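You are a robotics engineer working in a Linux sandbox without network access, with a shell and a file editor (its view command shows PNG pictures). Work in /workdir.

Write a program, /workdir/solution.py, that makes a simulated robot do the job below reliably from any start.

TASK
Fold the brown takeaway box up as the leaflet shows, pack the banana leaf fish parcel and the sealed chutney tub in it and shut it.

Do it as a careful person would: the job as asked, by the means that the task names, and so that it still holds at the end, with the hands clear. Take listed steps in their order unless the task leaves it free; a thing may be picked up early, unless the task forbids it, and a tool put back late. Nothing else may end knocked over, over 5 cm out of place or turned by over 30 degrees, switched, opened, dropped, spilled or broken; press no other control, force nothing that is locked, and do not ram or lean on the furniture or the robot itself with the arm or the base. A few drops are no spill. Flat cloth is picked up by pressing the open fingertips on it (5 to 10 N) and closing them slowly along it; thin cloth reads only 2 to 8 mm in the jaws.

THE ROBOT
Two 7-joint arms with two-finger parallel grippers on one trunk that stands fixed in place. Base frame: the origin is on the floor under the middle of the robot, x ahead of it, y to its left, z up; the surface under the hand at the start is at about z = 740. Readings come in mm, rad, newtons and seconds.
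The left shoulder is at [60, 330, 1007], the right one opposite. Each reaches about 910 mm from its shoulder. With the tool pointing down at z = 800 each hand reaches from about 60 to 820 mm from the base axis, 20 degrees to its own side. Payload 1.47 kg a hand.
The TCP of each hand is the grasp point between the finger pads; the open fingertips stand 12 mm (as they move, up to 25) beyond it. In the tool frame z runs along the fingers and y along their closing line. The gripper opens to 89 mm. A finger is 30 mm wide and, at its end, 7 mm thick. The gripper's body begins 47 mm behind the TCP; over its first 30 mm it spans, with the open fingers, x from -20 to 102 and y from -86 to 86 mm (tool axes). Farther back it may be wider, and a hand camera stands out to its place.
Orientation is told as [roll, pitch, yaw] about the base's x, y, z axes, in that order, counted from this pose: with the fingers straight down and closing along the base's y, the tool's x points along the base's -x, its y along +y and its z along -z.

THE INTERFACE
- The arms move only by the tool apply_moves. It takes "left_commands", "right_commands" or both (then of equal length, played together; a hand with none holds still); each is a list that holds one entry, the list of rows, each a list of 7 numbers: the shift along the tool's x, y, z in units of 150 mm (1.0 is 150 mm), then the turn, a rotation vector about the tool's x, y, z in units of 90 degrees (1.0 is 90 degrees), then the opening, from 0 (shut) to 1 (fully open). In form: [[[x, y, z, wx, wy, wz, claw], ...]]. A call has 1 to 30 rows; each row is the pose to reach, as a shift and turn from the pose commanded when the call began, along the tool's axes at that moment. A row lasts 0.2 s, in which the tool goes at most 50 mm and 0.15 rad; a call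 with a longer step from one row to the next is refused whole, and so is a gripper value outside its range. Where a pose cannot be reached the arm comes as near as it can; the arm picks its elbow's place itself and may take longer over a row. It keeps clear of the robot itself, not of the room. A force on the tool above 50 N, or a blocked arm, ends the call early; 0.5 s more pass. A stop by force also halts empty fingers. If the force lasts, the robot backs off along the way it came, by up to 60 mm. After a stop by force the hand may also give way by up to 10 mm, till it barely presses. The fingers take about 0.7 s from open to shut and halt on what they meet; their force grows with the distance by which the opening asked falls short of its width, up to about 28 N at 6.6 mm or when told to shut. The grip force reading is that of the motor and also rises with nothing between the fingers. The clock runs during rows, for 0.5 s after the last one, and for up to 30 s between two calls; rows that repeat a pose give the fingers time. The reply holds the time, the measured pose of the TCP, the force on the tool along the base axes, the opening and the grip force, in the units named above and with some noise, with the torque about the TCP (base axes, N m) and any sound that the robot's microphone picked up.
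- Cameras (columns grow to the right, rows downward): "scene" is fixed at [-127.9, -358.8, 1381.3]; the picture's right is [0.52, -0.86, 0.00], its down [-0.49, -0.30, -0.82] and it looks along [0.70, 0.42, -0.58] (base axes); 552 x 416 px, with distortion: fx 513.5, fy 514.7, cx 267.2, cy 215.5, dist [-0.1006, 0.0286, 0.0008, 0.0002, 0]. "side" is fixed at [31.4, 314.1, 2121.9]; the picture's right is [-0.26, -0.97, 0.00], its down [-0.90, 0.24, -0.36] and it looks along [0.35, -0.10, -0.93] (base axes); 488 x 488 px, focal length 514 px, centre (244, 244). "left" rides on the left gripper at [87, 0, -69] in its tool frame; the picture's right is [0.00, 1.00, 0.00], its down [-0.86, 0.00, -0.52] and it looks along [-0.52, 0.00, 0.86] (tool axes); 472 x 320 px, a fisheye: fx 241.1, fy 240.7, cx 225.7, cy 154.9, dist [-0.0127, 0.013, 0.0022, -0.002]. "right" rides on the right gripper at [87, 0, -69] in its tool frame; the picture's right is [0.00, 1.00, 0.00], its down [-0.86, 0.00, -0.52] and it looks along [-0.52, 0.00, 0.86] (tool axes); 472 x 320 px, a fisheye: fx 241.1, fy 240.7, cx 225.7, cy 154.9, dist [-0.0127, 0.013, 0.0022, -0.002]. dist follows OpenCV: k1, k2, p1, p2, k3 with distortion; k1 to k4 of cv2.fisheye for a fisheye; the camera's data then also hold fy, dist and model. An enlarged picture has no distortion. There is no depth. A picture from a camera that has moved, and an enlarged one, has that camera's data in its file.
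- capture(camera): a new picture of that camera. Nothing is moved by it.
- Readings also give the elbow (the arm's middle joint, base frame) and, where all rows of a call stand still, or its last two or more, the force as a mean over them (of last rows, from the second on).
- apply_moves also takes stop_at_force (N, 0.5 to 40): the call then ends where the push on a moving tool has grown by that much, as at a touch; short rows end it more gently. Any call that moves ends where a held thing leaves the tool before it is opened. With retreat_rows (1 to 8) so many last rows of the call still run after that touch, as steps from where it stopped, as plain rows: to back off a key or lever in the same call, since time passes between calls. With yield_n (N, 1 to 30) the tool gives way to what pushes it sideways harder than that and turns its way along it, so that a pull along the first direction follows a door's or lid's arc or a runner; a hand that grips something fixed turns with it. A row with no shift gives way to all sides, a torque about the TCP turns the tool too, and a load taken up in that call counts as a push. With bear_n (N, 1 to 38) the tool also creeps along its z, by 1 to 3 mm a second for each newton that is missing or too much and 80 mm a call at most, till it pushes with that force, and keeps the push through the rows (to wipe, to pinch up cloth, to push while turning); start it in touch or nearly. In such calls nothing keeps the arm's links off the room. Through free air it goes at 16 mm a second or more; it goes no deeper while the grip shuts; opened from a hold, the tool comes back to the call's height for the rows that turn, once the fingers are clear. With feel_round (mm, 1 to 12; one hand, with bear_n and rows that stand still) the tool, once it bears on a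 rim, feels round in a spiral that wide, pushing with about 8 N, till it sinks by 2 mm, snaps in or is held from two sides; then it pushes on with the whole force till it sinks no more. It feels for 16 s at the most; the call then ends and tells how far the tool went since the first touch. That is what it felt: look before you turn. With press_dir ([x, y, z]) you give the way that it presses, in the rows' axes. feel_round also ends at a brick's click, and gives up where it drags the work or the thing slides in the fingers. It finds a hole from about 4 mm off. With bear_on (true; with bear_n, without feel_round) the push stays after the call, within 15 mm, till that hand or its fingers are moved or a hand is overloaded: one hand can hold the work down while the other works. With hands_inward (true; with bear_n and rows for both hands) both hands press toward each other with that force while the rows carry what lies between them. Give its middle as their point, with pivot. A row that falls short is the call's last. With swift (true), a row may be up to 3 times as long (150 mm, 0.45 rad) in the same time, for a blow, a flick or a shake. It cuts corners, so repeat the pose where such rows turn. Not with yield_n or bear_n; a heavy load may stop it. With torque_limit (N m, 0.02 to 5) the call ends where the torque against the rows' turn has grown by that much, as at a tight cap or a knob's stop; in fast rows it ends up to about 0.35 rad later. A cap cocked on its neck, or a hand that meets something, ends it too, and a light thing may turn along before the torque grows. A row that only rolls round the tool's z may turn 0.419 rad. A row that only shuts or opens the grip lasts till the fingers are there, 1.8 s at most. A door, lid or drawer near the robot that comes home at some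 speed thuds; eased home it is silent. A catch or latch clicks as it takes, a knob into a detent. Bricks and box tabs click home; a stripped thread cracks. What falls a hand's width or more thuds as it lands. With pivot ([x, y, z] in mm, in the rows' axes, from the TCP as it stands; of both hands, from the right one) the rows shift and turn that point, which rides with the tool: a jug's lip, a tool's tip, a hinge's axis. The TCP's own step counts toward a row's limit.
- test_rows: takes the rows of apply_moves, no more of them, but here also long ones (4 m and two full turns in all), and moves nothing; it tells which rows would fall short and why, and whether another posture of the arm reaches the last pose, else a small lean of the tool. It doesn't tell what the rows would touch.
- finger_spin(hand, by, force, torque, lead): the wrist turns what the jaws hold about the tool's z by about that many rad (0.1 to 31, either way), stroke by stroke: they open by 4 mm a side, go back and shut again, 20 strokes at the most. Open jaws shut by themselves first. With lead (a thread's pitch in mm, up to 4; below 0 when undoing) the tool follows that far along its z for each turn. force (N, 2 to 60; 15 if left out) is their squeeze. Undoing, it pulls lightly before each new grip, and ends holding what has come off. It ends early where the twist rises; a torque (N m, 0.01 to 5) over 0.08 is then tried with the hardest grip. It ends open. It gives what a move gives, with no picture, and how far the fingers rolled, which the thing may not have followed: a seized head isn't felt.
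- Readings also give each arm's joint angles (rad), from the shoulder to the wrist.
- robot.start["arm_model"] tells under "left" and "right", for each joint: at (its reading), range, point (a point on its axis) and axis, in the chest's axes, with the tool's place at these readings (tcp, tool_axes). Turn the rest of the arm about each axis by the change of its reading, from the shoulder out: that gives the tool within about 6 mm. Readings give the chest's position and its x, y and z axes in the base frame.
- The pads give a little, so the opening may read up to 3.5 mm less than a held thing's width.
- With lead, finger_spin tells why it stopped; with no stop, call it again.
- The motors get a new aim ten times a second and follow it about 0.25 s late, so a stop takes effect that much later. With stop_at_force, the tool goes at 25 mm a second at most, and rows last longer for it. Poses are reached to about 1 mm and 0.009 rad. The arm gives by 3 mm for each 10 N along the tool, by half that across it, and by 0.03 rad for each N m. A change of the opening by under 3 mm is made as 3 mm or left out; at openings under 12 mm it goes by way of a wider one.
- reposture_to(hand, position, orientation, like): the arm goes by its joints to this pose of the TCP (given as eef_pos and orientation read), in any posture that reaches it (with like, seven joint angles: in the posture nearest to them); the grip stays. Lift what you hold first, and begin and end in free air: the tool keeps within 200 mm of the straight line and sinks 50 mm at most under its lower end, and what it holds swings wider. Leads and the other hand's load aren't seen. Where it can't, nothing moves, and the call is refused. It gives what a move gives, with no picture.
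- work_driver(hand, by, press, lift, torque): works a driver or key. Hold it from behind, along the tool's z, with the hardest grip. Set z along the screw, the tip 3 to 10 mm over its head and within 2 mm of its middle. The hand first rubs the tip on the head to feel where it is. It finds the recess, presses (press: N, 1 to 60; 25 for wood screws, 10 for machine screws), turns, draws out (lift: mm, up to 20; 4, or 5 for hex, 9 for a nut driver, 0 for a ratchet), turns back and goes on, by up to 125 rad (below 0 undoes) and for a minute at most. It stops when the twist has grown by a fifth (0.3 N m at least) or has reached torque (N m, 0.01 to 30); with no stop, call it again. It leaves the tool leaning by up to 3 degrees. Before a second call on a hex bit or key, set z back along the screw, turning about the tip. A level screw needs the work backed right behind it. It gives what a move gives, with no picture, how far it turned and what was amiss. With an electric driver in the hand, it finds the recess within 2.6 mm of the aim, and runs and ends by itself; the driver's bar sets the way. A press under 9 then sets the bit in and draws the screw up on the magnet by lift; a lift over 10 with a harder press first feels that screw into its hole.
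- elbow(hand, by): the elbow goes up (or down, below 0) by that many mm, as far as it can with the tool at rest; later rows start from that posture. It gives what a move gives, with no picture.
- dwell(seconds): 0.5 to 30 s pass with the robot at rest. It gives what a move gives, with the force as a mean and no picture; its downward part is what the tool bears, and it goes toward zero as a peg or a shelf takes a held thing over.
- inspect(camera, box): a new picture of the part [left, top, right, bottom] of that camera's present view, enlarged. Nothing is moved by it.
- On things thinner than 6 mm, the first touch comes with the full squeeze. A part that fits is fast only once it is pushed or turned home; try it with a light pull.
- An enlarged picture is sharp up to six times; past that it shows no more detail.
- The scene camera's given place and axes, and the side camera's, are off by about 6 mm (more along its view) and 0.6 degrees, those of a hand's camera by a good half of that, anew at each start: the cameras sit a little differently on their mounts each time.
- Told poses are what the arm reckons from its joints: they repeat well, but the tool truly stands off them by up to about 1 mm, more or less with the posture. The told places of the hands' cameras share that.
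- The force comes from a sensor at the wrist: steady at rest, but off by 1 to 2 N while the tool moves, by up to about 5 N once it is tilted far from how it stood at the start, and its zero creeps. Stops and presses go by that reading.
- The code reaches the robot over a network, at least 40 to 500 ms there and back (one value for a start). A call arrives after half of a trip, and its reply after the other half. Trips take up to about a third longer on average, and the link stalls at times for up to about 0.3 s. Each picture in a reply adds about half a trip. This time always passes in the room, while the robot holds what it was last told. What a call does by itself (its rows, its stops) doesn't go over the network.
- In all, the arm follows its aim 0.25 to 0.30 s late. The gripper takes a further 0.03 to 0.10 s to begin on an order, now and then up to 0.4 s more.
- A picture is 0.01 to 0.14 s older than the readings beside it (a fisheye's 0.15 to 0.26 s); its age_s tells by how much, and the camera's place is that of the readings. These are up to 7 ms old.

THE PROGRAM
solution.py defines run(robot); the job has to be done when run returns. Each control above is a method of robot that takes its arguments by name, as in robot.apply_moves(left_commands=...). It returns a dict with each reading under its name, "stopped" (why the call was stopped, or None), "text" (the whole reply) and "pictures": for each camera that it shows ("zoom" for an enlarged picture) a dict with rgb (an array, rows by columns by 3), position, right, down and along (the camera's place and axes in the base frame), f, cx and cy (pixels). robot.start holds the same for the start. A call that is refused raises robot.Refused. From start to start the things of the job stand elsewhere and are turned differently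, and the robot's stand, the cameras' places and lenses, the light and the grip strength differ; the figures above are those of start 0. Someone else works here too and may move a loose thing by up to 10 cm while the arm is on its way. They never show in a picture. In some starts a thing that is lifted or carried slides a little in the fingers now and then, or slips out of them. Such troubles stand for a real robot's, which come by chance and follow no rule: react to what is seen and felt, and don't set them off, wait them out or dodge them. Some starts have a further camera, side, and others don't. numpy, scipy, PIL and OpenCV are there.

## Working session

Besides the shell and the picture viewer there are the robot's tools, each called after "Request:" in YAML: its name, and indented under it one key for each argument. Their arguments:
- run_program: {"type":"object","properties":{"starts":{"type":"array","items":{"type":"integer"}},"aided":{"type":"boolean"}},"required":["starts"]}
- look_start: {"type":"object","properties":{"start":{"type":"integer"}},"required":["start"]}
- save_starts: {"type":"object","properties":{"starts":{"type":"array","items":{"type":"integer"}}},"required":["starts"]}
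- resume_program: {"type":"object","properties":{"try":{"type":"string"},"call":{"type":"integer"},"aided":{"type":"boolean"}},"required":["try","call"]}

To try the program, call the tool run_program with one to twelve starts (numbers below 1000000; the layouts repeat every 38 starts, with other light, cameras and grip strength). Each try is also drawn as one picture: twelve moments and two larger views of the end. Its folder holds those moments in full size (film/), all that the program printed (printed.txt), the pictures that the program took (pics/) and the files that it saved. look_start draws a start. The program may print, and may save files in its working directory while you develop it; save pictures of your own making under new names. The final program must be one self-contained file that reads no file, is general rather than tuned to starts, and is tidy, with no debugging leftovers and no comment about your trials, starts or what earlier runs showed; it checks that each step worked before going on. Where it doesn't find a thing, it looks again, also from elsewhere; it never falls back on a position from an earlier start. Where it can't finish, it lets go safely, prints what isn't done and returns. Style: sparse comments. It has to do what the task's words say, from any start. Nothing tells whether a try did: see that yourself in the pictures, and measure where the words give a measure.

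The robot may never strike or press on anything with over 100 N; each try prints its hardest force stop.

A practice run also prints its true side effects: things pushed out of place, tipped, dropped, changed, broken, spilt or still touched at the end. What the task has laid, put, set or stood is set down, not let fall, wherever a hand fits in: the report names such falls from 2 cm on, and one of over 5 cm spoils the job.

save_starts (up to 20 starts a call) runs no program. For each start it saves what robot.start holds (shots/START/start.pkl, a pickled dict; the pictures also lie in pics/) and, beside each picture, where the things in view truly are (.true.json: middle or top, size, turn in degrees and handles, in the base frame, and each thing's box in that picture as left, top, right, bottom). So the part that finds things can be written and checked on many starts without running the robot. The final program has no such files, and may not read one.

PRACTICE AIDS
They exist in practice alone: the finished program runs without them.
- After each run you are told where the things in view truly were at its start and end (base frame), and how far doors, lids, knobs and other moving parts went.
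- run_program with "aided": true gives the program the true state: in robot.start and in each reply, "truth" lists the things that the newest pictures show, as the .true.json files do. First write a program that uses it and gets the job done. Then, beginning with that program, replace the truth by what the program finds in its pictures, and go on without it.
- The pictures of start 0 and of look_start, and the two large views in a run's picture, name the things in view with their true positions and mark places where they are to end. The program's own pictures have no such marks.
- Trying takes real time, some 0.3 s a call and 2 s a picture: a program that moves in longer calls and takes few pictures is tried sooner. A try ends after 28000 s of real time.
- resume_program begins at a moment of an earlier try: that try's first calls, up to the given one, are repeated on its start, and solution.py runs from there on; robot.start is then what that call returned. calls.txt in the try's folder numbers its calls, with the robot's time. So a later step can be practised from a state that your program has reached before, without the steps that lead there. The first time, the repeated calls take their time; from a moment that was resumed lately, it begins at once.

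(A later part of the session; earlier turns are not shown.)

```bash
cd /workdir; cat src/vision.py src/room.py src/plan.py
```

```text
CARD = 2.9
RIM = -79.6


def shape(done):
    """The box's footprint after these folds, and its straight edges with their heights."""
    halves, edges = [], []
    for name, sign in (('right', 1), ('left', -1)):
        if 'front wall' in done:
            half = [(0, -88), (100.5, -88), (100.5, 88)]
            lines = [(0, RIM, 88, RIM, 53), (100.5, -70, 100.5, 70, 51)]
        elif 'front roll' in done:
            half, lines = [(0, -120), (100.5, -120), (100.5, 88)], []
        else:
            half = [(0, -192), (95, -192), (95, -142)]
            lines = [(0, -192.2, 30, -192.2, CARD), (95, -187, 95, -150, CARD)]
            if name + ' side' in done:
                half += [(101, -141), (101, 141)]
            else:
                half += [(149, -142), (149, 141)]
                lines += [(149, -76, 149, 76, CARD)]
        if 'lid' in done:
            half += [(0, 88)]
            lines = [lines[1], (88, 88, 0, 88, 53)]
        elif 'base down' in done:
            half += [(100, 270), (0, 270)]
        else:
            if 'back wall' in done:
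                lines = [(99, 108, 99, 134, CARD)]
            if name + ' wing' in done:
                half += [(96, 143), (96, 299)]
                lines += [(96, 194, 96, 272, 43)]
            else:
                half += [(95, 143), (110, 151), (127, 173), (136, 189), (136, 277), (94, 293)]
                lines += [(136, 194, 136, 272, CARD), (131, 279, 100, 291, CARD)]
            if 'flap' in done:
                half += [(85, 322), (0, 322)]
                lines += [(72, 322, 0, 322, 37)]
            else:
                half += [(89, 300), (78, 342), (0, 342)]
                lines += [(87.3, 305, 79, 337, CARD), (72, 341.8, 0, 341.8, CARD)]
        halves.append(vec(*half)[::sign] * (sign, 1))
        edges += [(*(vec(sign * a, b, 0), vec(sign * c, d, 0))[::sign], z)
                  for a, b, c, d, z in lines]
    return np.vstack(halves), edges


class Grid:
    """A raster of the table top."""

    def __init__(self, cell, x=(100, 1100), y=(-650, 700)):
        self.cell, self.corner = cell, vec(x[0], y[0])
        self.x, self.y = np.meshgrid(np.arange(*x, cell), np.arange(*y, cell), indexing='ij')

    def points(self, height=0):
        return np.dstack([self.x, self.y, np.full(self.x.shape, TABLE + height)])

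    def index(self, xy):
        return (np.asarray(xy)[..., :2] - self.corner) / self.cell

    def fill(self, polygon):
        mask = np.zeros(self.x.shape, np.uint8)
        cv2.fillPoly(mask, [np.int32(self.index(polygon)[:, ::-1] * 16)], 1, shift=4)
        return mask > 0

    def distance(self, mask):
        """Signed distance to the mask, below zero inside it."""
        return self.cell * (ndimage.distance_transform_edt(~mask)
                            - ndimage.distance_transform_edt(mask))

    def read(self, image, xy):
        return ndimage.map_coordinates(image, np.moveaxis(self.index(xy), -1, 0), order=1,
                                       mode='nearest')


class Shot:
    """A hand camera's picture. fix is the camera's shift and turn on its mount."""

    def __init__(self, picture, tool, width, fix):
        self.camera, self.fix = picture, fix
        self.position = np.array(picture['position'])
        self.axes = np.array([picture[k] for k in ('right', 'down', 'along')]).T
        smooth = cv2.GaussianBlur(picture['rgb'].astype(np.float32), (0, 0), 0.7)
        red, green, blue = np.moveaxis(np.log(smooth + 4), 2, 0)
        self.clear = self.unhidden(tool, width)
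        light, warmth = (red + green + blue) / 3, red - blue
        # Colours are logarithms, counted from the table top: the most of what is bright and pale.
        table = self.clear & (light > np.percentile(light[self.clear], 90) - 0.35)
        table &= warmth < np.percentile(warmth[table], 20) + 0.17
        self.light, self.warmth, self.green = (
            c - np.median(c[table]) for c in (light, warmth, green - red))

    def unhidden(self, tool, width):
        mask = np.zeros(self.camera['rgb'].shape[:2], np.uint8)
        end = tip_length(width)
        blocks = [((-17, 17), (width / 2 - 2, width / 2 + 14), (end - 46, end + 1)),
                  ((-14, 14), (width / 4 + 8, width / 2 + 26), (-60, end - 40)),
                  ((-22, 22), (-55, 55), (-66, -46))]
        for block in blocks:
            cloud = np.stack(np.meshgrid(*(np.linspace(*r, 5) for r in block)), -1).reshape(-1, 3)
            for side in (-1, 1):
                pixels = self.project(tool[0] + (cloud * (1, side, 1)) @ tool[1].T)
                cv2.fillConvexPoly(mask, cv2.convexHull(np.int32(pixels)), 1)
        v, u = np.indices(mask.shape)
        c = self.camera
        return (mask == 0) & (np.hypot(u - c['cx'], v - c['cy']) < c['f'])

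    def project(self, points, fix=None):
        c, fix = self.camera, self.fix if fix is None else fix
        d = ((points - self.position) @ self.axes - fix[:3]) @ rot(np.radians(fix[3:]))
        across = norm(d[..., :2], axis=-1) + 1e-9
        t = np.minimum(np.arctan2(across, d[..., 2]), 1.4)
        t = t * np.polyval([*c['dist'][::-1], 1], t * t)
        return d[..., :2] * (t / across)[..., None] * (c['f'], c['fy']) + (c['cx'], c['cy'])

    @staticmethod
    def read(image, pixels):
        return ndimage.map_coordinates(np.float32(image), np.moveaxis(pixels, -1, 0)[::-1], order=1)

    def plan(self, grid, height=0):
        """The picture laid on a level plane: where it shows that, then light, warmth and green."""
        pixels = self.project(grid.points(height))
        seen = self.read(self.clear, pixels) > 0.99
        return seen, *(self.read(c, pixels) for c in (self.light, self.warmth, self.green))


def rough_pose(shots, footprint):
    """Slides the footprint over what is card brown; returns the best frame."""
    grid = Grid(8)
    brown = count = 0
    for shot in shots:
        seen, light, warmth, _ = shot.plan(grid)
        card = (warmth > 0.18) & (warmth < 0.7)
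        seen &= light > -0.9
        brown, count = brown + seen * np.where(card, 1.0, -1.0), count + seen
    brown = np.float32(brown / np.maximum(count, 1))
    patch, best = Grid(8, (-400, 401), (-400, 401)), (-np.inf, None)
    for yaw in range(-180, 180, 4):
        inside = patch.fill(footprint @ rot_z(yaw)[:2, :2].T)
        kernel = np.float32(2.0 * inside - ndimage.binary_dilation(inside, iterations=4))
        score = cv2.filter2D(brown, -1, kernel, borderType=cv2.BORDER_CONSTANT)
        score /= np.abs(kernel).sum()
        i = np.unravel_index(score.argmax(), score.shape)
        if score[i] > best[0]:
            best = score[i], Frame(grid.x[i], grid.y[i], yaw)
    return best[1]


def edge_matches(shot, frame, edges, reach):
    """For points on the edges, where the picture goes over from card to table.

    The front wall may overhang the table, so it is found by its top against its dim inner face.
    """
    points, along = [], []
    for a, b, z in edges:
        d = (b - a) / norm(b - a)
        outside = a[1] != RIM and (frame.local(shot.position) - a) @ (d[1], -d[0], 0) > 0
        run = np.linspace(a, b, int(norm(b - a) / 5) + 2) + (0, 0, 0 if outside else z)
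        points += list(run)
        along += [d] * len(run)
    points, along = np.array(points), np.array(along)
    pixels = shot.project(frame.world(points))
    tangent = shot.project(frame.world(points + along)) - pixels
    normal = tangent[:, ::-1] * (-1, 1) / norm(tangent, axis=1)[:, None]
    offsets = np.arange(-reach - 4, reach + 4.1, 0.5)
    line = pixels[:, None] + offsets[:, None] * normal[:, None]
    warmth, light = shot.read(shot.warmth, line), shot.read(shot.light, line)
    rim = points[:, 1] == RIM
    fall = -ndimage.gaussian_filter1d(np.where(rim[:, None], -light, warmth), 2, axis=1, order=1)
    card = ndimage.minimum_filter1d(warmth, 9, axis=1) > 0.15
    fall[rim] *= card[rim]
    i, k = np.arange(len(line)), fall[:, 8:-8].argmax(axis=1) + 8
    before, peak, after = (fall[i, k + j] for j in (-1, 0, 1))
    shift = np.clip((after - before) / np.maximum(4 * peak - 2 * (before + after), 1e-6), -1, 1)
    found = pixels + (offsets[k] + shift / 2)[:, None] * normal
    step = warmth[i, k - 7] - warmth[i, k + 7]
    visible = shot.read(shot.clear, line).min(axis=1) > 0.99
    gain = light[i, k + 6] - light[i, k - 6]
    good = visible & np.where(rim, card[i, k] & (gain > 0.1),
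                              (step > 0.16) & (step < 0.7) & (gain > -0.4))
    return points[good], found[good], normal[good], along[good, :2]


def fit_pose(shots, frame, edges, calibrate=False):
    """Fits the edges to the pictures, and with calibrate the camera's fix too.

    Returns the frame and the number of edge points that pin its weakest direction.
    """
    x = np.r_[frame.pose, shots[0].fix][:9 if calibrate else 3]
    for reach in (16, 8, 4, 3):
        matches = [edge_matches(s, Frame(*x[:3]), edges, reach) for s in shots]
        ways = np.vstack([m[3] for m in matches])
        if len(ways) < 20:
            return frame, 0

        def misses(x):
            pose, fix = Frame(*x[:3]), x[3:] if calibrate else None
            return np.concatenate([((s.project(pose.world(p), fix) - found) * n).sum(axis=1)
                                   for s, (p, found, n, _) in zip(shots, matches)])

        x = least_squares(lambda x: np.r_[misses(x), x[3:6] / 4, x[6:] / 0.4], x,
                          loss='cauchy', f_scale=reach / 4).x
        if calibrate:
            for shot in shots:
                shot.fix = x[3:]
    ways = ways[np.abs(misses(x)) < 1.2]
    return Frame(*x[:3]), np.linalg.eigvalsh(ways.T @ ways)[0]


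def leaf_green(light, warmth, green):
    return (2 * green + warmth > interp(light, [-2.6, -1.5], [0.8, 0.2])) & (green > 0.04)


def find_parcel(shots, grid):
    """A frame on the green block with X along its width, or None."""
    for shot in shots:
        seen, *colours = shot.plan(grid, 28)
        leaf = ndimage.binary_opening(seen & leaf_green(*colours))
        leaf = grid.distance(grid.distance(leaf) < 7) < -7
        labels, count = ndimage.label(ndimage.binary_opening(leaf, iterations=3))
        if not count:
            continue
        leaf = labels == np.bincount(labels[labels > 0]).argmax()
        centre, size, angle = cv2.minAreaRect(np.float32(np.c_[grid.x[leaf], grid.y[leaf]]))
        if not (80 < max(size) < 140 and 30 < min(size) < 80):
            continue
        angle += 90 * (size[0] > size[1])
        # Seen aslant, the sides and their mirror image widen the block toward the camera.
        centre = vec(*centre)
        for way, extra in ((angle, min(size) - 52), (angle + 90, max(size) - 100)):
            way = vec(cos(way), sin(way))
            slant = np.clip((centre - shot.position[:2]) @ way / 50, -1, 1)
            centre += way * slant * max(extra, 0) / 2
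        return Frame(*centre, angle)
    return None


def roundness(shot, grid):
    """How much each spot looks like the middle of the tub's plain, pale, round lid."""
    seen, light, warmth, green = shot.plan(grid, 33)
    gx, gy = (ndimage.gaussian_filter([light, 2 * green], (0, 1, 1), order=order) / grid.cell
              for order in ((0, 1, 0), (0, 0, 1)))
    xx, yy, xy = ((a * b).sum(axis=0) for a, b in ((gx, gx), (gy, gy), (gx, gy)))
    scale = seen / (xx + yy + 0.006 ** 2)
    patch = Grid(grid.cell, (-32, 33), (-32, 33))
    radius = np.hypot(patch.x, patch.y) + 1e-6
    nx, ny = patch.x / radius, patch.y / radius
    ring, disc = np.exp(-((radius - 25.5) / 2) ** 2), radius < 17

    def mean(image, weight, factor=1):
        return cv2.filter2D(np.float32(image), -1, np.float32(weight * factor / weight.sum()),
                            borderType=cv2.BORDER_CONSTANT)

    score = (mean(xx * scale, ring, nx * nx - ny * ny / 2) + mean(xy * scale, ring, 3 * nx * ny)
             + mean(yy * scale, ring, ny * ny - nx * nx / 2))
    plain = seen & (xx + yy < 0.04 ** 2) & (warmth < 0.22) & (light > -1.3)
    return score * mean(plain, disc) ** 2


def roundest(shots, grid):
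    """A frame on the roundest spot, and its score. Of several pictures, two have to agree."""
    scores = [roundness(shot, grid) for shot in shots]
    if len(scores) > 1:
        scores = np.sort([ndimage.maximum_filter(score, 5) for score in scores], axis=0)[-2:]
    score = ndimage.gaussian_filter(np.mean(scores, axis=0), 0.5)
    i = np.unravel_index(score.argmax(), score.shape)
    return Frame(grid.x[i], grid.y[i], 0), score[i]


def find_tub(shots, grid):
    frame, score = roundest(shots, grid)
    return frame if score > 0.63 else None


def around(point, reach):
    return Grid(2, *((v - reach, v + reach) for v in point[:2]))


def close_parcel(shot, point):
    return find_parcel([shot], around(point, 100))


def close_tub(shot, point):
    """In the hand's shadow the lid is faint, so the red wall has to show under it as well."""
    frame, score = roundest([shot], around(point, 46))
    facing = bearing(shot.position - frame.origin) + np.arange(-30, 31, 15)
    wall = frame.world([(22 * cos(a), 22 * sin(a), z) for a in facing for z in (4, 9, 14, 19)])
    red = -np.median(shot.read(shot.green, shot.project(wall)))
    return frame if score > 0.3 and red > 0.18 else None
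class Room:
    """Where the table's near edge is, and how far any spot is from the things around."""

    def __init__(self, shots, frame, footprint):
        grid = self.grid = Grid(4)
        own = grid.distance(grid.fill(spread(frame.pose, footprint))) < 9
        plans = [shot.plan(grid) for shot in shots]
        self.edge = self.near_edge(plans, own)
        votes = count = leaf = 0
        for shot, (seen, *colours) in zip(shots, plans):
            offset = grid.points() - shot.position
            seen = seen & (norm(offset[..., :2], axis=2) < -1.7 * offset[..., 2])
            seen &= grid.x > self.edge + 12
            sharp = ((ndimage.gaussian_gradient_magnitude(shot.light, 1) > 0.035)
                     | (ndimage.gaussian_gradient_magnitude(shot.warmth, 1) > 0.022))
            sharp = (shot.read(sharp, shot.project(grid.points())) > 0.5) & seen & ~own
            votes, count = votes + seen * self.solid(sharp), count + seen
            leaf = leaf + seen * leaf_green(*colours)
        things = (votes >= 0.5 * count) & (grid.x > self.edge + 12) & ~own
        things = ndimage.binary_opening(things, iterations=2)
        leaf = ndimage.binary_opening(things & (leaf >= np.maximum(0.5 * count, 1)), iterations=2)
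        tray = grid.distance(leaf) < 130 if leaf.any() else leaf
        things |= grid.x < 140
        self.any, self.tall = grid.distance(things), grid.distance(things & ~tray & (grid.x > 140))

    def near_edge(self, plans, own):
        table = count = 0
        for seen, light, warmth, _ in plans:
            seen = seen & ~own & (np.abs(self.grid.y) < 400)
            pale = (light > -0.7) & (warmth < 0.2)
            table, count = table + (seen & pale).sum(axis=1), count + seen.sum(axis=1)
        share = (table + 0.5) / (count + 1)
        return self.grid.x[np.cumsum(share[:110] - 0.5).argmin(), 0] + 2

    def solid(self, sharp):
        labels, _ = ndimage.label(sharp, np.ones((3, 3)))
        sharp = sharp & (np.bincount(labels.ravel())[labels] > 12)
        grown = ndimage.binary_fill_holes(self.grid.distance(sharp) < 36)
        return self.grid.distance(grown) < -36


REACH = 705
OUTWARD = {'left': -90, 'right': 90}

# What a stage needs: the base's setback from the table's edge, the spots where a hand works
# (hand, X, Y, heading, lowest Z), and left and right spots with the gap between the arms.
STAGES = {
    'ears': (60, [(hand, -SIDE[hand] * x, y, OUTWARD[hand], z) for hand in SIDE
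                  for x, y, z in ((171, 0, 0), (142, 95, 8), (125, 135, 8),
                                  (142, -95, 8), (125, -135, 8))],
             [((-62, 0), (60, -55), 78), ((-60, -55), (62, 0), 78)]),
    'front': (90, [('right', 15, -216, 0, 0), ('right', 20, -200, 90), ('left', -35, 100, -90)],
              [((-35, 50), (15, -70), 73)]),
    'lid': (20, [('left', -158, 232, -90, 0), ('right', 158, 232, 90, 0),
                 ('left', -15, 364, 180, 0), ('right', 15, -114, 0)],
            [((-15, 300), (25, 175), 68)]),
    'pack': (80, [('left', 0, 305, 180), ('right', 0, -180, 90), ('right', 125, 200, 90, 0)],
             [((0, 58), (0, -81), 73)]),
}


def spread(poses, points):
    """Box points in the base frame, for each of many poses."""
    x, y = np.array(points, float).T
    c, s = cos(poses[..., 2:]), sin(poses[..., 2:])
    return np.stack([poses[..., :1] + c * x - s * y, poses[..., 1:2] + s * x + c * y], -1)


def hand_slack(room, poses, hand, x, y, heading, z=20):
    """How many mm are to spare around an upright hand at this box point."""
    stalk = vec(sin(heading), -cos(heading))
    tip, camera = np.moveaxis(spread(poses, [(x, y), (x, y) + 95 * stalk]), -2, 0)
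    out = norm(tip - shoulder(hand), axis=-1)
    wrist = wrist_angle(hand, tip, poses[..., 2] + 90 + heading)
    slack = [room.grid.read(room.tall, tip) - 60, room.grid.read(room.tall, camera) - 30,
             REACH - out, out - 200, tip[..., 0] - 195, 1.8 * (169 - np.abs(wrist - 180))]
    if z < 20:
        slack.append(room.grid.read(room.any, tip) - 20)
    if z == 0:
        slack.append(tip[..., 0] - room.edge - 12)
    return np.min(slack, axis=0)


def arm_gap(poses, left, right):
    """The gap between the arms seen from above, below zero where they cross."""
    tips = np.moveaxis(spread(poses, [left, right]), -2, 0)
    gaps = []
    for hand, own, other in zip(SIDE, tips, tips[::-1]):
        arm, other = own - shoulder(hand), other - shoulder(hand)
        k = np.clip((arm * other).sum(axis=-1) / (arm * arm).sum(axis=-1), 0, 1)
        crossed = (k < 1) & (SIDE[hand] * wrap(bearing(other) - bearing(arm)) > 0)
        gaps.append(norm(other - k[..., None] * arm, axis=-1) * np.where(crossed, -1, 1))
    return np.minimum(*gaps)


def outline_slack(room, poses, footprint):
    points = np.vstack([np.linspace(a, b, int(norm(b - a) / 25) + 1, endpoint=False)
                        for a, b in zip(footprint, np.roll(footprint, -1, axis=0))])
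    return room.grid.read(room.any, spread(poses, points)).min(axis=-1)


def first_fold(room, frame):
    """How to fold a side where the blank lies: sign, lifter, its Y, the holder's Y and heading."""
    def merit(choice):
        sign, hand, y, off, turn = choice
        pose, hold = frame.pose[None], (-62 * sign, y + off)
        slack = [hand_slack(room, pose, OTHER[hand], *hold, turn - 90 * sign, 0)]
        for x, z in ((171, 0), (125, 40), (78, 25)):
            slack += [hand_slack(room, pose, hand, sign * x, y, 90 * sign, z),
                      arm_gap(pose, *((sign * x, y), hold)[::SIDE[hand]]) - 100]
        return min(np.min(slack), 30) - 0.1 * abs(y) - 0.3 * abs(off) - 0.1 * abs(turn)

    sign, hand, y, off, turn = max(product((1, -1), SIDE, (0, -30, 30, -60, 60), (0, -40, 40),
                                           (0, -45, 45)), key=merit)
    return sign, hand, y, y + off, turn - 90 * sign


def better_pose(room, frame, footprint, stage):
    """Where the box should go for this stage, or None if it will do where it is."""
    poses = np.stack(np.meshgrid(np.arange(260, 640, 10.), np.arange(-120, 260, 10.),
                                 np.arange(-114, -65, 4.)), -1).reshape(-1, 3)
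    poses = np.vstack([frame.pose, poses])
    setback, spots, pairs = STAGES[stage]
    slack = np.min([outline_slack(room, poses, footprint), poses[:, 0] - room.edge - setback,
                    outline_slack(room, (poses + frame.pose) / 2, footprint) + 35]
                   + [hand_slack(room, poses, *spot) for spot in spots]
                   + [arm_gap(poses, left, right) - gap for left, right, gap in pairs], axis=0)
    merit = (np.minimum(slack, 18) - 0.5 * np.abs(wrap(poses[:, 2] + 90))
             - 0.02 * norm(poses[:, :2] - frame.pose[:2], axis=1) - 0.02 * np.abs(poses[:, 1] - 80))
    return None if merit[0] > merit.max() - 8 else poses[merit.argmax()]


def best_path(room, frame, footprint, goal, grips):
    """The grip and the poses by which to slide the box to the goal, around other things."""
    k = np.linspace(0, 1, 25)[:, None]
    line = frame.pose + k * vec(*(goal - frame.pose)[:2], wrap(goal[2] - frame.yaw))
    waves = sin(180 * k * (1, 2, 3)) / (1, 2, 3)
    rng, bend = np.random.default_rng(0), np.zeros((3, 3))
    for scale in (1, 1, 0.7, 0.5, 0.3, 0.2, 0.1):
        bends = bend + rng.normal(size=(150, 3, 3)) * (60, 60, 20) * scale
        bends[0] = bend
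        paths = line + waves @ bends
        length = norm(np.diff(paths, axis=1) * (1, 1, 3), axis=2).sum(axis=1)
        box = np.minimum(outline_slack(room, paths, footprint), paths[..., 0] - room.edge - 10)
        hands = np.array([hand_slack(room, paths, *grip) for grip in grips])
        cost = (length + (np.maximum(15 - box, 0) ** 2).sum(axis=1)
                + (np.maximum(20 - hands, 0) ** 2).sum(axis=2)
                + vec(*(40 * SIDE[grip[0]] * np.sign(grip[1]) for grip in grips))[:, None])
        grip, best = np.unravel_index(cost.argmin(), cost.shape)
        bend = bends[best]
    return grips[grip], paths[best]
```

```bash
cd /workdir; cat src/x_log.py src/x_t.py src/lg.sh; cat /tmp/ed.py; cat /tmp/v3.py; cat /tmp/v4.py; cat /tmp/mkt.py
```

```text
import pickle as _pk, sys as _sys, os as _os, re as _re
np.set_printoptions(precision=1,suppress=True,linewidth=200)
_LOG=open('log.txt','w'); _SHOTS=[]; _J={}; _T={}
def L(*a): print(*a,file=_LOG,flush=True)
def _angles(T):
    return ' '.join(sorted('%s=%d'%(''.join(w[0] for w in n.replace('brown takeaway box ','').split()).upper(),t['now']) for n,t in T.items() if abs(t.get('now',0))>=1))
def _tpose(T):
    b=T.get('brown takeaway box')
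    if not b: return None
    yaw=b['yaw']
    for n,k in (('lid',0),('back wall',0),('front wall',180)):
        n='brown takeaway box '+n
        if n in T:
            a=T[n]['axis']; y=np.degrees(np.arctan2(a[1],a[0]))+k; yaw=yaw+wrap(y-yaw); break
    return vec(*b['centre'][:2],yaw)
def _where():
    f=_sys._getframe(2); out=[]
    while f and len(out)<2:
        n=f.f_code.co_name
        if n not in ('move','move_both','_go','play','travel','go','wait','_play','_wait','<lambda>','_shot','_match'): out.append('%s:%d'%(n,f.f_lineno))
        f=f.f_back
    return '<'.join(out)
def _state(hands):
    j=_J['job']; r=j.rig
    if j.box is None: return ''
    return ' '.join('%s%s F%s w%.1f g%.0f'%(h[0].upper(),j.at(h),j.force(h),r.width(h),r.last[h+'_grip_force']) for h in SIDE if h in hands or h==j.holder)
def _extra(r):
    return [l for l in r['text'].split('\n') if l and not _re.match(r'(left|right)_|time|chest|(left|right) joints allow|stops so far|head pan',l) and 'changed by as much' not in l]
_note0=Rig.note
def _note(self,r):
    _note0(self,r); _J['n']=_J.get('n',0)+1; e=_extra(r)
    if e: L('    !!',e,*([r['left_joint angles'],r['right_joint angles']] if 'out of reach' in r['text'] else []))
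Rig.note=_note
def _el(r):
    o=[]
    for h in SIDE:
        d=r.aim[h][0][:2]-shoulder(h); d/=norm(d); q=r.last[h+'_joint angles']
        o.append('%.0f(%.1f,%.1f)'%((r.last[h+'_elbow'][:2]-shoulder(h))@vec(-d[1],d[0])*SIDE[h],q[2],q[6]))
    return 'el '+' '.join(o)
_le0=Rig.posture
def _le(self,h,g):
    a=_el(self)
    try: _le0(self,h,g)
    except Exception as e: L('  posture refused',e); raise
    L('  %.0f'%self.last['time'],'posture',h,a,'->',_el(self))
Rig.posture=_le
_go0=Bench.go
def _go(self,**g):
    _go0(self,**g)
    if HOVER and 'left' in g and g['left'][0][2]<TABLE+160: self.shot('left')
Bench.go=_go
HOVER=False
def _wrapfind(name,key):
    f0=THINGS[name].find
    def f(shots,grid):
        r=f0(shots,grid); t=next((s['T'][key] for s in _SHOTS[::-1] if key in s['T']),None)
        L('  find',name,'#%d'%(len(_SHOTS)-1),len(shots),r and r.pose,'err',t and r and (r.pose[:2]-t['centre'][:2],round(float(wrap(2*(r.yaw-t['yaw']))/2))),t and t['centre'])
        if HELP and len(shots)>1 and t and (not r or norm(r.pose[:2]-t['centre'][:2])>15): L('  HELPED'); return Frame(*t['centre'][:2],t['yaw'])
        return r
    c0=THINGS[name].close
    def c(shot,p):
        r=c0(shot,p); t=next((s['T'][key] for s in _SHOTS[::-1] if key in s['T']),None)
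        L('  close',name,'#%d'%(len(_SHOTS)-1),r and r.pose,'err',t and r and (r.pose[:2]-t['centre'][:2]),t and t['centre']); return r
    THINGS[name]=THINGS[name]._replace(find=f,close=c)
_wrapfind('parcel','banana leaf fish parcel'); _wrapfind('tub','sealed chutney tub')
HELP=False
_play0=Rig.play
def _play(self,paths,*a,**k):
    try: return _play0(self,paths,*a,**k)
    finally:
        w=_where()
        go=_sys._getframe(2).f_code.co_name=='go'
        if not(go and len(next(iter(paths.values())))>2): L('  %.0f'%self.last['time'],w,'' if w.startswith(('look','survey')) else _state(paths),_el(self) if go else '')
Rig.play=_play
_lv0=Rig.level
def _lv(self,h): _lv0(self,h); L('  BIAS',h,self.bias[h][2].round(1))
Rig.level=_lv
_wait0=Rig.wait
def _wait(self,s): _wait0(self,s); L('  %.0f'%self.last['time'],'wait',_state(SIDE))
Rig.wait=_wait
def _shot(self,hand):
    c=self.robot.capture(camera=hand); T={t['name']:t for t in c.get('truth') or []}; _T.clear(); _T.update(T); p=c['pictures'][hand]
    tool=self.rig.pose(hand); tool=(tool[0]+self.rig.bias[hand],tool[1])
    _SHOTS.append(dict(hand=hand,pic=p,tool=tool,width=self.rig.width(hand),fix=self.fix[hand].copy(),T=T,done=set(self.done),box=self.box and self.box.pose,where=_where(),t=self.rig.last['time']))
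    _pk.dump(_SHOTS[-1],open('shots.pkl','ab'))
    return Shot(p,tool,self.rig.width(hand),self.fix[hand])
Bench.shot=_shot
_fit0=fit_pose
def fit_pose(shots,frame,edges,calibrate=False):
    f,s=_fit0(shots,frame,edges,calibrate); t=_tpose(_T)
    L('  fit #%d'%(len(_SHOTS)-1),f.pose,'sup %.0f'%s,'moved',f.pose-frame.pose,'err',None if t is None else f.pose-t,_angles(_T),shots[0].fix if calibrate else '')
    return f,s
_init0=Bench.__init__
def _init(self,robot): _init0(self,robot); _J['job']=self
Bench.__init__=_init
_att0=Job.attempt
def _att(self,name,*a):
    L('==',name,'t=%.1f'%self.rig.last['time'])
    if self.box: _pk.dump(dict(name=name,t=self.rig.last['time'],box=self.box.pose,done=set(self.done),fix=self.fix,clicks=self.rig.clicks,aim=dict(self.rig.aim),bias=self.rig.bias,start={k:self.robot.start.get(k) for k in ('arm_model','chest position')}),open('states.pkl','ab'))
    return _att0(self,name,*a)
Job.attempt=_att
_back0=Job.back_off
def _back(self):
    L('  FAILED',_sys.exc_info()[1]); _J['fails']=_J.get('fails',0)+1
    if _J['fails']>MAXFAIL: raise SystemError('dev stop')
    _back0(self)
Job.back_off=_back
_bp0=best_path
def best_path(room,frame,fp,goal,grips):
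    g,p=_bp0(room,frame,fp,goal,grips); L('  carry',goal,g,'edge',room.edge,'outline %.0f hand %.0f'%(outline_slack(room,p,fp).min(),hand_slack(room,p,*g).min())); return g,p
_room0=Room.__init__
def _room(self,*a): _room0(self,*a); _pk.dump((self.edge,np.float16(self.any),np.float16(self.tall)),open('room.pkl','wb'))
Room.__init__=_room
MAXFAIL=2
_run0=run
def run(robot):
    try: _run0(robot)
    except SystemError: pass


ST={'name': 'flap', 't': 478.9, 'box': [553.3234647077426, 79.25805412767994, -90.55005216015938], 'done': {'front wall', 'left ears', 'left side', 'front roll', 'right ears', 'right side'}, 'fix': {'left': [4.033136138234375, 1.2325138637722075, 2.1650179430713132, 0.0049114169015222016, 0.22048338377306836, -0.17486905516614734], 'right': [0.0, 0.0, 0.0, 0.0, 0.0, 0.0]}, 'clicks': 2, 'aim': {'left': [[624.6336490513053, 39.659503644305005, 960.8338610621349], [[0.0008714863125422976, 0.999999592991314, 0.00023351405366048566], [0.9659254331488669, -0.0009022290209284578, 0.2588189397609213], [0.25881904510252074, 0.0, -0.9659258262890682]], 88.8], 'right': [[280.0, -420.0, 1064.0], [[-2.220446049250313e-16, -1.0, 0.0], [-1.0, 2.220446049250313e-16, 0.0], [0.0, 0.0, -1.0]], 0]}, 'bias': {'left': [0.0, 0.0, 0.27072747125873775], 'right': [0.0, 0.0, -0.4290302360967644]}, 'start': {'arm_model': {'left': {'at': [1.06657, -0.41364, -0.39532, 2.10731, -0.15743, 1.42122, -2.41588], 'range': [[-3.05433, 3.05433], [-2.02458, 2.05949], [-3.05433, 3.05433], [-0.05236, 3.15905], [-3.05433, 3.05433], [-1.65806, 3.10669], [-3.05433, 3.05433]], 'point': [[60.0, 330.0, 0.0], [60.0, 330.0, 0.0], [3.1, 433.1, 268.3], [42.2, 404.0, 287.8], [312.3, 180.9, 312.3], [312.3, 180.9, 312.3], [369.2, 130.5, 215.3]], 'axis': [[0.0, 0.0, -1.0], [0.8755, 0.4831, 0.0], [0.1942,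 -0.3519, -0.9157], [0.6376, 0.7547, -0.1548], [-0.74, 0.6558, 0.1492], [0.6633, 0.7484, 0.0003], [-0.0001, -0.0003, 1.0]], 'slides': [False, False, False, False, False, False, False], 'tcp': [369.2, 130.6, 65.5], 'tool_axes': [[-1.0, -0.0004, -0.0001], [-0.0004, 1.0, 0.0003], [0.0001, 0.0003, -1.0]]}, 'right': {'at': [1.31057, -0.70791, -0.76271, 2.21273, -0.46967, 1.4954, -2.4199], 'range': [[-3.05433, 3.05433], [-2.02458, 2.05949], [-3.05433, 3.05433], [-0.05236, 3.15905], [-3.05433, 3.05433], [-1.65806, 3.10669], [-3.05433, 3.05433]], 'point': [[60.0, -330.0, 0.0], [60.0, -330.0, 0.0], [11.0, -514.1, 222.6], [53.5, -495.6, 247.3], [336.8, -292.5, 289.4], [336.8, -292.5, 289.4], [393.8, -242.6, 192.2]], 'axis': [[0.0, 0.0, 1.0], [-0.9663, 0.2573, 0.0], [-0.1673, -0.6284, 0.7597], [-0.5636, 0.6932, 0.4493], [0.7481, 0.659, -0.0782], [-0.6611, 0.7503, -0.0021], [-0.0008, -0.0036, -1.0]], 'slides': [False, False, False, False, False, False, False], 'tcp': [393.6, -243.1, 42.4], 'tool_axes': [[-1.0, -0.0007, 0.0008], [-0.0007, 1.0, -0.0036], [-0.0008, -0.0036, -1.0]]}}, 'chest position': [-0.0, -0.0, 1007.0]}}
def run(robot):
    robot.start.update(ST['start']); j=Job(robot); r=j.rig
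    j.box=Frame(*ST['box']); j.done=ST['done']; j.fix={k:np.array(v) for k,v in ST['fix'].items()}; r.clicks=ST['clicks']

    j.box=Frame(351,80.4,-78)
    for name,_,work in j.steps()[6:11]:
        if not j.attempt(name,None,work): break
#!/bin/bash
# lg.sh RUN_DIR [from-pattern] [to-pattern]
sed -n "/${2:-==}/,/${3:-ZZZ}/p" /workdir/runs/$1/log.txt | cut -c1-400 | sed 's/<[a-z_]*:[0-9]*//; s/  */ /g; s/\[ /[/g; s/ w0.0 g[0-9]*//g; s/\. / /g; s/\.\]/]/g'
class F:
    def __init__(s,n): s.n='/workdir/src/'+n; s.s=open(s.n).read()
    def sub(s,a,b):
        assert s.s.count(a)==1,(s.s.count(a),a); s.s=s.s.replace(a,b); s.w()
    def between(s,a,b,new):
        i=s.s.index(a); j=s.s.index(b,i) if b else len(s.s); s.s=s.s[:i]+new+s.s[j:]; s.w()
    def w(s): open(s.n,'w').write(s.s)
core,vision,room,plan,steps,main,xl=map(F,'core.py vision.py room.py plan.py steps.py main.py x_log.py'.split())
exec(open('/tmp/lib.py').read())
import glob
from multiprocessing import Pool
def slackof(room,box,fp,stage):
    poses=box.pose[None]; setback,spots,pairs=STAGES[stage]
    return np.min([outline_slack(room, poses, fp), poses[:, 0] - room.edge - setback]+[hand_slack(room, poses, *spot) for spot in spots]+[arm_gap(poses, l, r) - gap for l, r, gap in pairs])
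def one(run):
    edge,a,t=pickle.load(open(run+'/room.pkl','rb')); room=Room.__new__(Room); room.grid=Grid(4); room.edge=edge; room.any=np.float32(a); room.tall=np.float32(t)
    f=open(run+'/states.pkl','rb'); box=Frame(*pickle.load(f)['box']); o=[]
    done={'right side' if first_fold(room,box)[0]>0 else 'left side'}
    for stage,add in (('ears',['right side','left side']),('front',['front roll','front wall']),('lid',['flap','left wing','right wing','back wall']),('pack',[])):
        fp=shape(done)[0]; g=better_pose(room,box,fp,stage); s=''
        if g is not None:
            grips=[(h,0,-83,OUTWARD[h]) for h in SIDE] if 'front wall' in done else [(h,99*s,0,hd) for h in SIDE for hd in (0,180) for n,s in (('right',1),('left',-1)) if n+' side' in done]
            gr,p=best_path(room,box,fp,g,grips); box=Frame(*g); s='o%.0f h%.0f'%(outline_slack(room,p,fp).min(),hand_slack(room,p,*gr).min())
        o.append('%s s%.0f %s'%(box.pose.astype(int),slackof(room,box,fp,stage),s))
        done|=set(add)
    return '%2d %d '%(int(run.split('start')[1])%38,edge)+' | '.join(o)
runs={}
for r in sorted(glob.glob('/workdir/runs/05[789]_*')+glob.glob('/workdir/runs/06[235]_*')):
    if os.path.exists(r+'/states.pkl') and os.path.exists(r+'/room.pkl'): runs[int(r.split('start')[1])%38]=r
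with Pool(4) as p:
    for l in p.map(one,[runs[k] for k in sorted(runs)]): print(l.replace('  ',' ').replace('[ ','['))
exec(open('/tmp/lib.py').read())
import glob
from multiprocessing import Pool
st=pickle.load(open(sorted(glob.glob('/workdir/shots/*/start.pkl'))[0],'rb'))
arms={h:Arm(st['arm_model'][h],np.array(st['chest position'])) for h in SIDE}
RNG={h:np.array(st['arm_model'][h]['range']) for h in SIDE}
def qq(hand,goal):
    p,R,_=goal
    swing = -SIDE[hand] * np.radians(bearing(p[:2] - shoulder(hand)))
    return arms[hand].inverse(p, R, vec(swing, 0.2, 0, 2, 0, 0.8, 0))
def wing(box,angle):
    return box.tip(-94.4, 86.6 + 108.4 * cos(angle) - 15 * sin(angle), CARD / 2 + 108.4 * sin(angle) + 15 * cos(angle), 0, 3, interp(angle, [0, 88], [-35, 45]))
def slackof(room,box,fp,stage):
    poses=box.pose[None]; setback,spots,pairs=STAGES[stage]
    return np.min([outline_slack(room, poses, fp), poses[:, 0] - room.edge - setback]+[hand_slack(room, poses, *spot) for spot in spots]+[arm_gap(poses, l, r) - gap for l, r, gap in pairs])
def one(run):
    edge,a,t=pickle.load(open(run+'/room.pkl','rb')); room=Room.__new__(Room); room.grid=Grid(4); room.edge=edge; room.any=np.float32(a); room.tall=np.float32(t)
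    f=open(run+'/states.pkl','rb'); box=Frame(*pickle.load(f)['box']); o=[]
    done={'right side' if first_fold(room,box)[0]>0 else 'left side'}
    for stage,add in (('ears',['right side','left side']),('front',['front roll','front wall']),('lid',['flap','left wing','right wing','back wall']),('pack',[])):
        fp=shape(done)[0]; g=better_pose(room,box,fp,stage)
        if g is not None: box=Frame(*g)
        if stage=='lid':
            q=qq('left',wing(box,88)); w=box.world((-94,-120,0))[:2]
            o.append('%s s%.0f q4 %.2f d%.0f'%(box.pose.astype(int),slackof(room,box,fp,stage),q[3],norm(w-shoulder('left'))))
        done|=set(add)
    return '%2d %d '%(int(run.split('start')[1])%38,edge)+' | '.join(o)
runs={}
for r in sorted(glob.glob('/workdir/runs/05[789]_*')+glob.glob('/workdir/runs/06[2358]_*')):
    if os.path.exists(r+'/states.pkl') and os.path.exists(r+'/room.pkl'): runs[(int(r.split('start')[1])%38,r.split('/')[-1])]=r
if __name__=='__main__':
  print(RNG['left'].round(2).tolist())
  with Pool(4) as p:
    for l in p.map(one,[runs[k] for k in sorted(runs)]): print(l.replace('  ',' ').replace('[ ','['))
import pickle,sys,numpy as np
def state(run,name):
    f=open('/workdir/runs/%s/states.pkl'%run,'rb')
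    while True:
        st=pickle.load(f)
        if st['name']==name: return st
def c(o):
    if isinstance(o,dict): return {k:c(v) for k,v in o.items()}
    if isinstance(o,set): return o
    if isinstance(o,(list,tuple,np.ndarray)): return [c(v) for v in o]
    return float(o) if isinstance(o,(float,np.floating)) else o
def write(run,name,body):
    st=c(state(run,name))
    open('/workdir/src/x_t.py','w').write('\n\nST='+repr(st)+'''
def run(robot):
    robot.start.update(ST['start']); j=Job(robot); r=j.rig
    j.box=Frame(*ST['box']); j.done=ST['done']; j.fix={k:np.array(v) for k,v in ST['fix'].items()}; r.clicks=ST['clicks']
'''+body)
```

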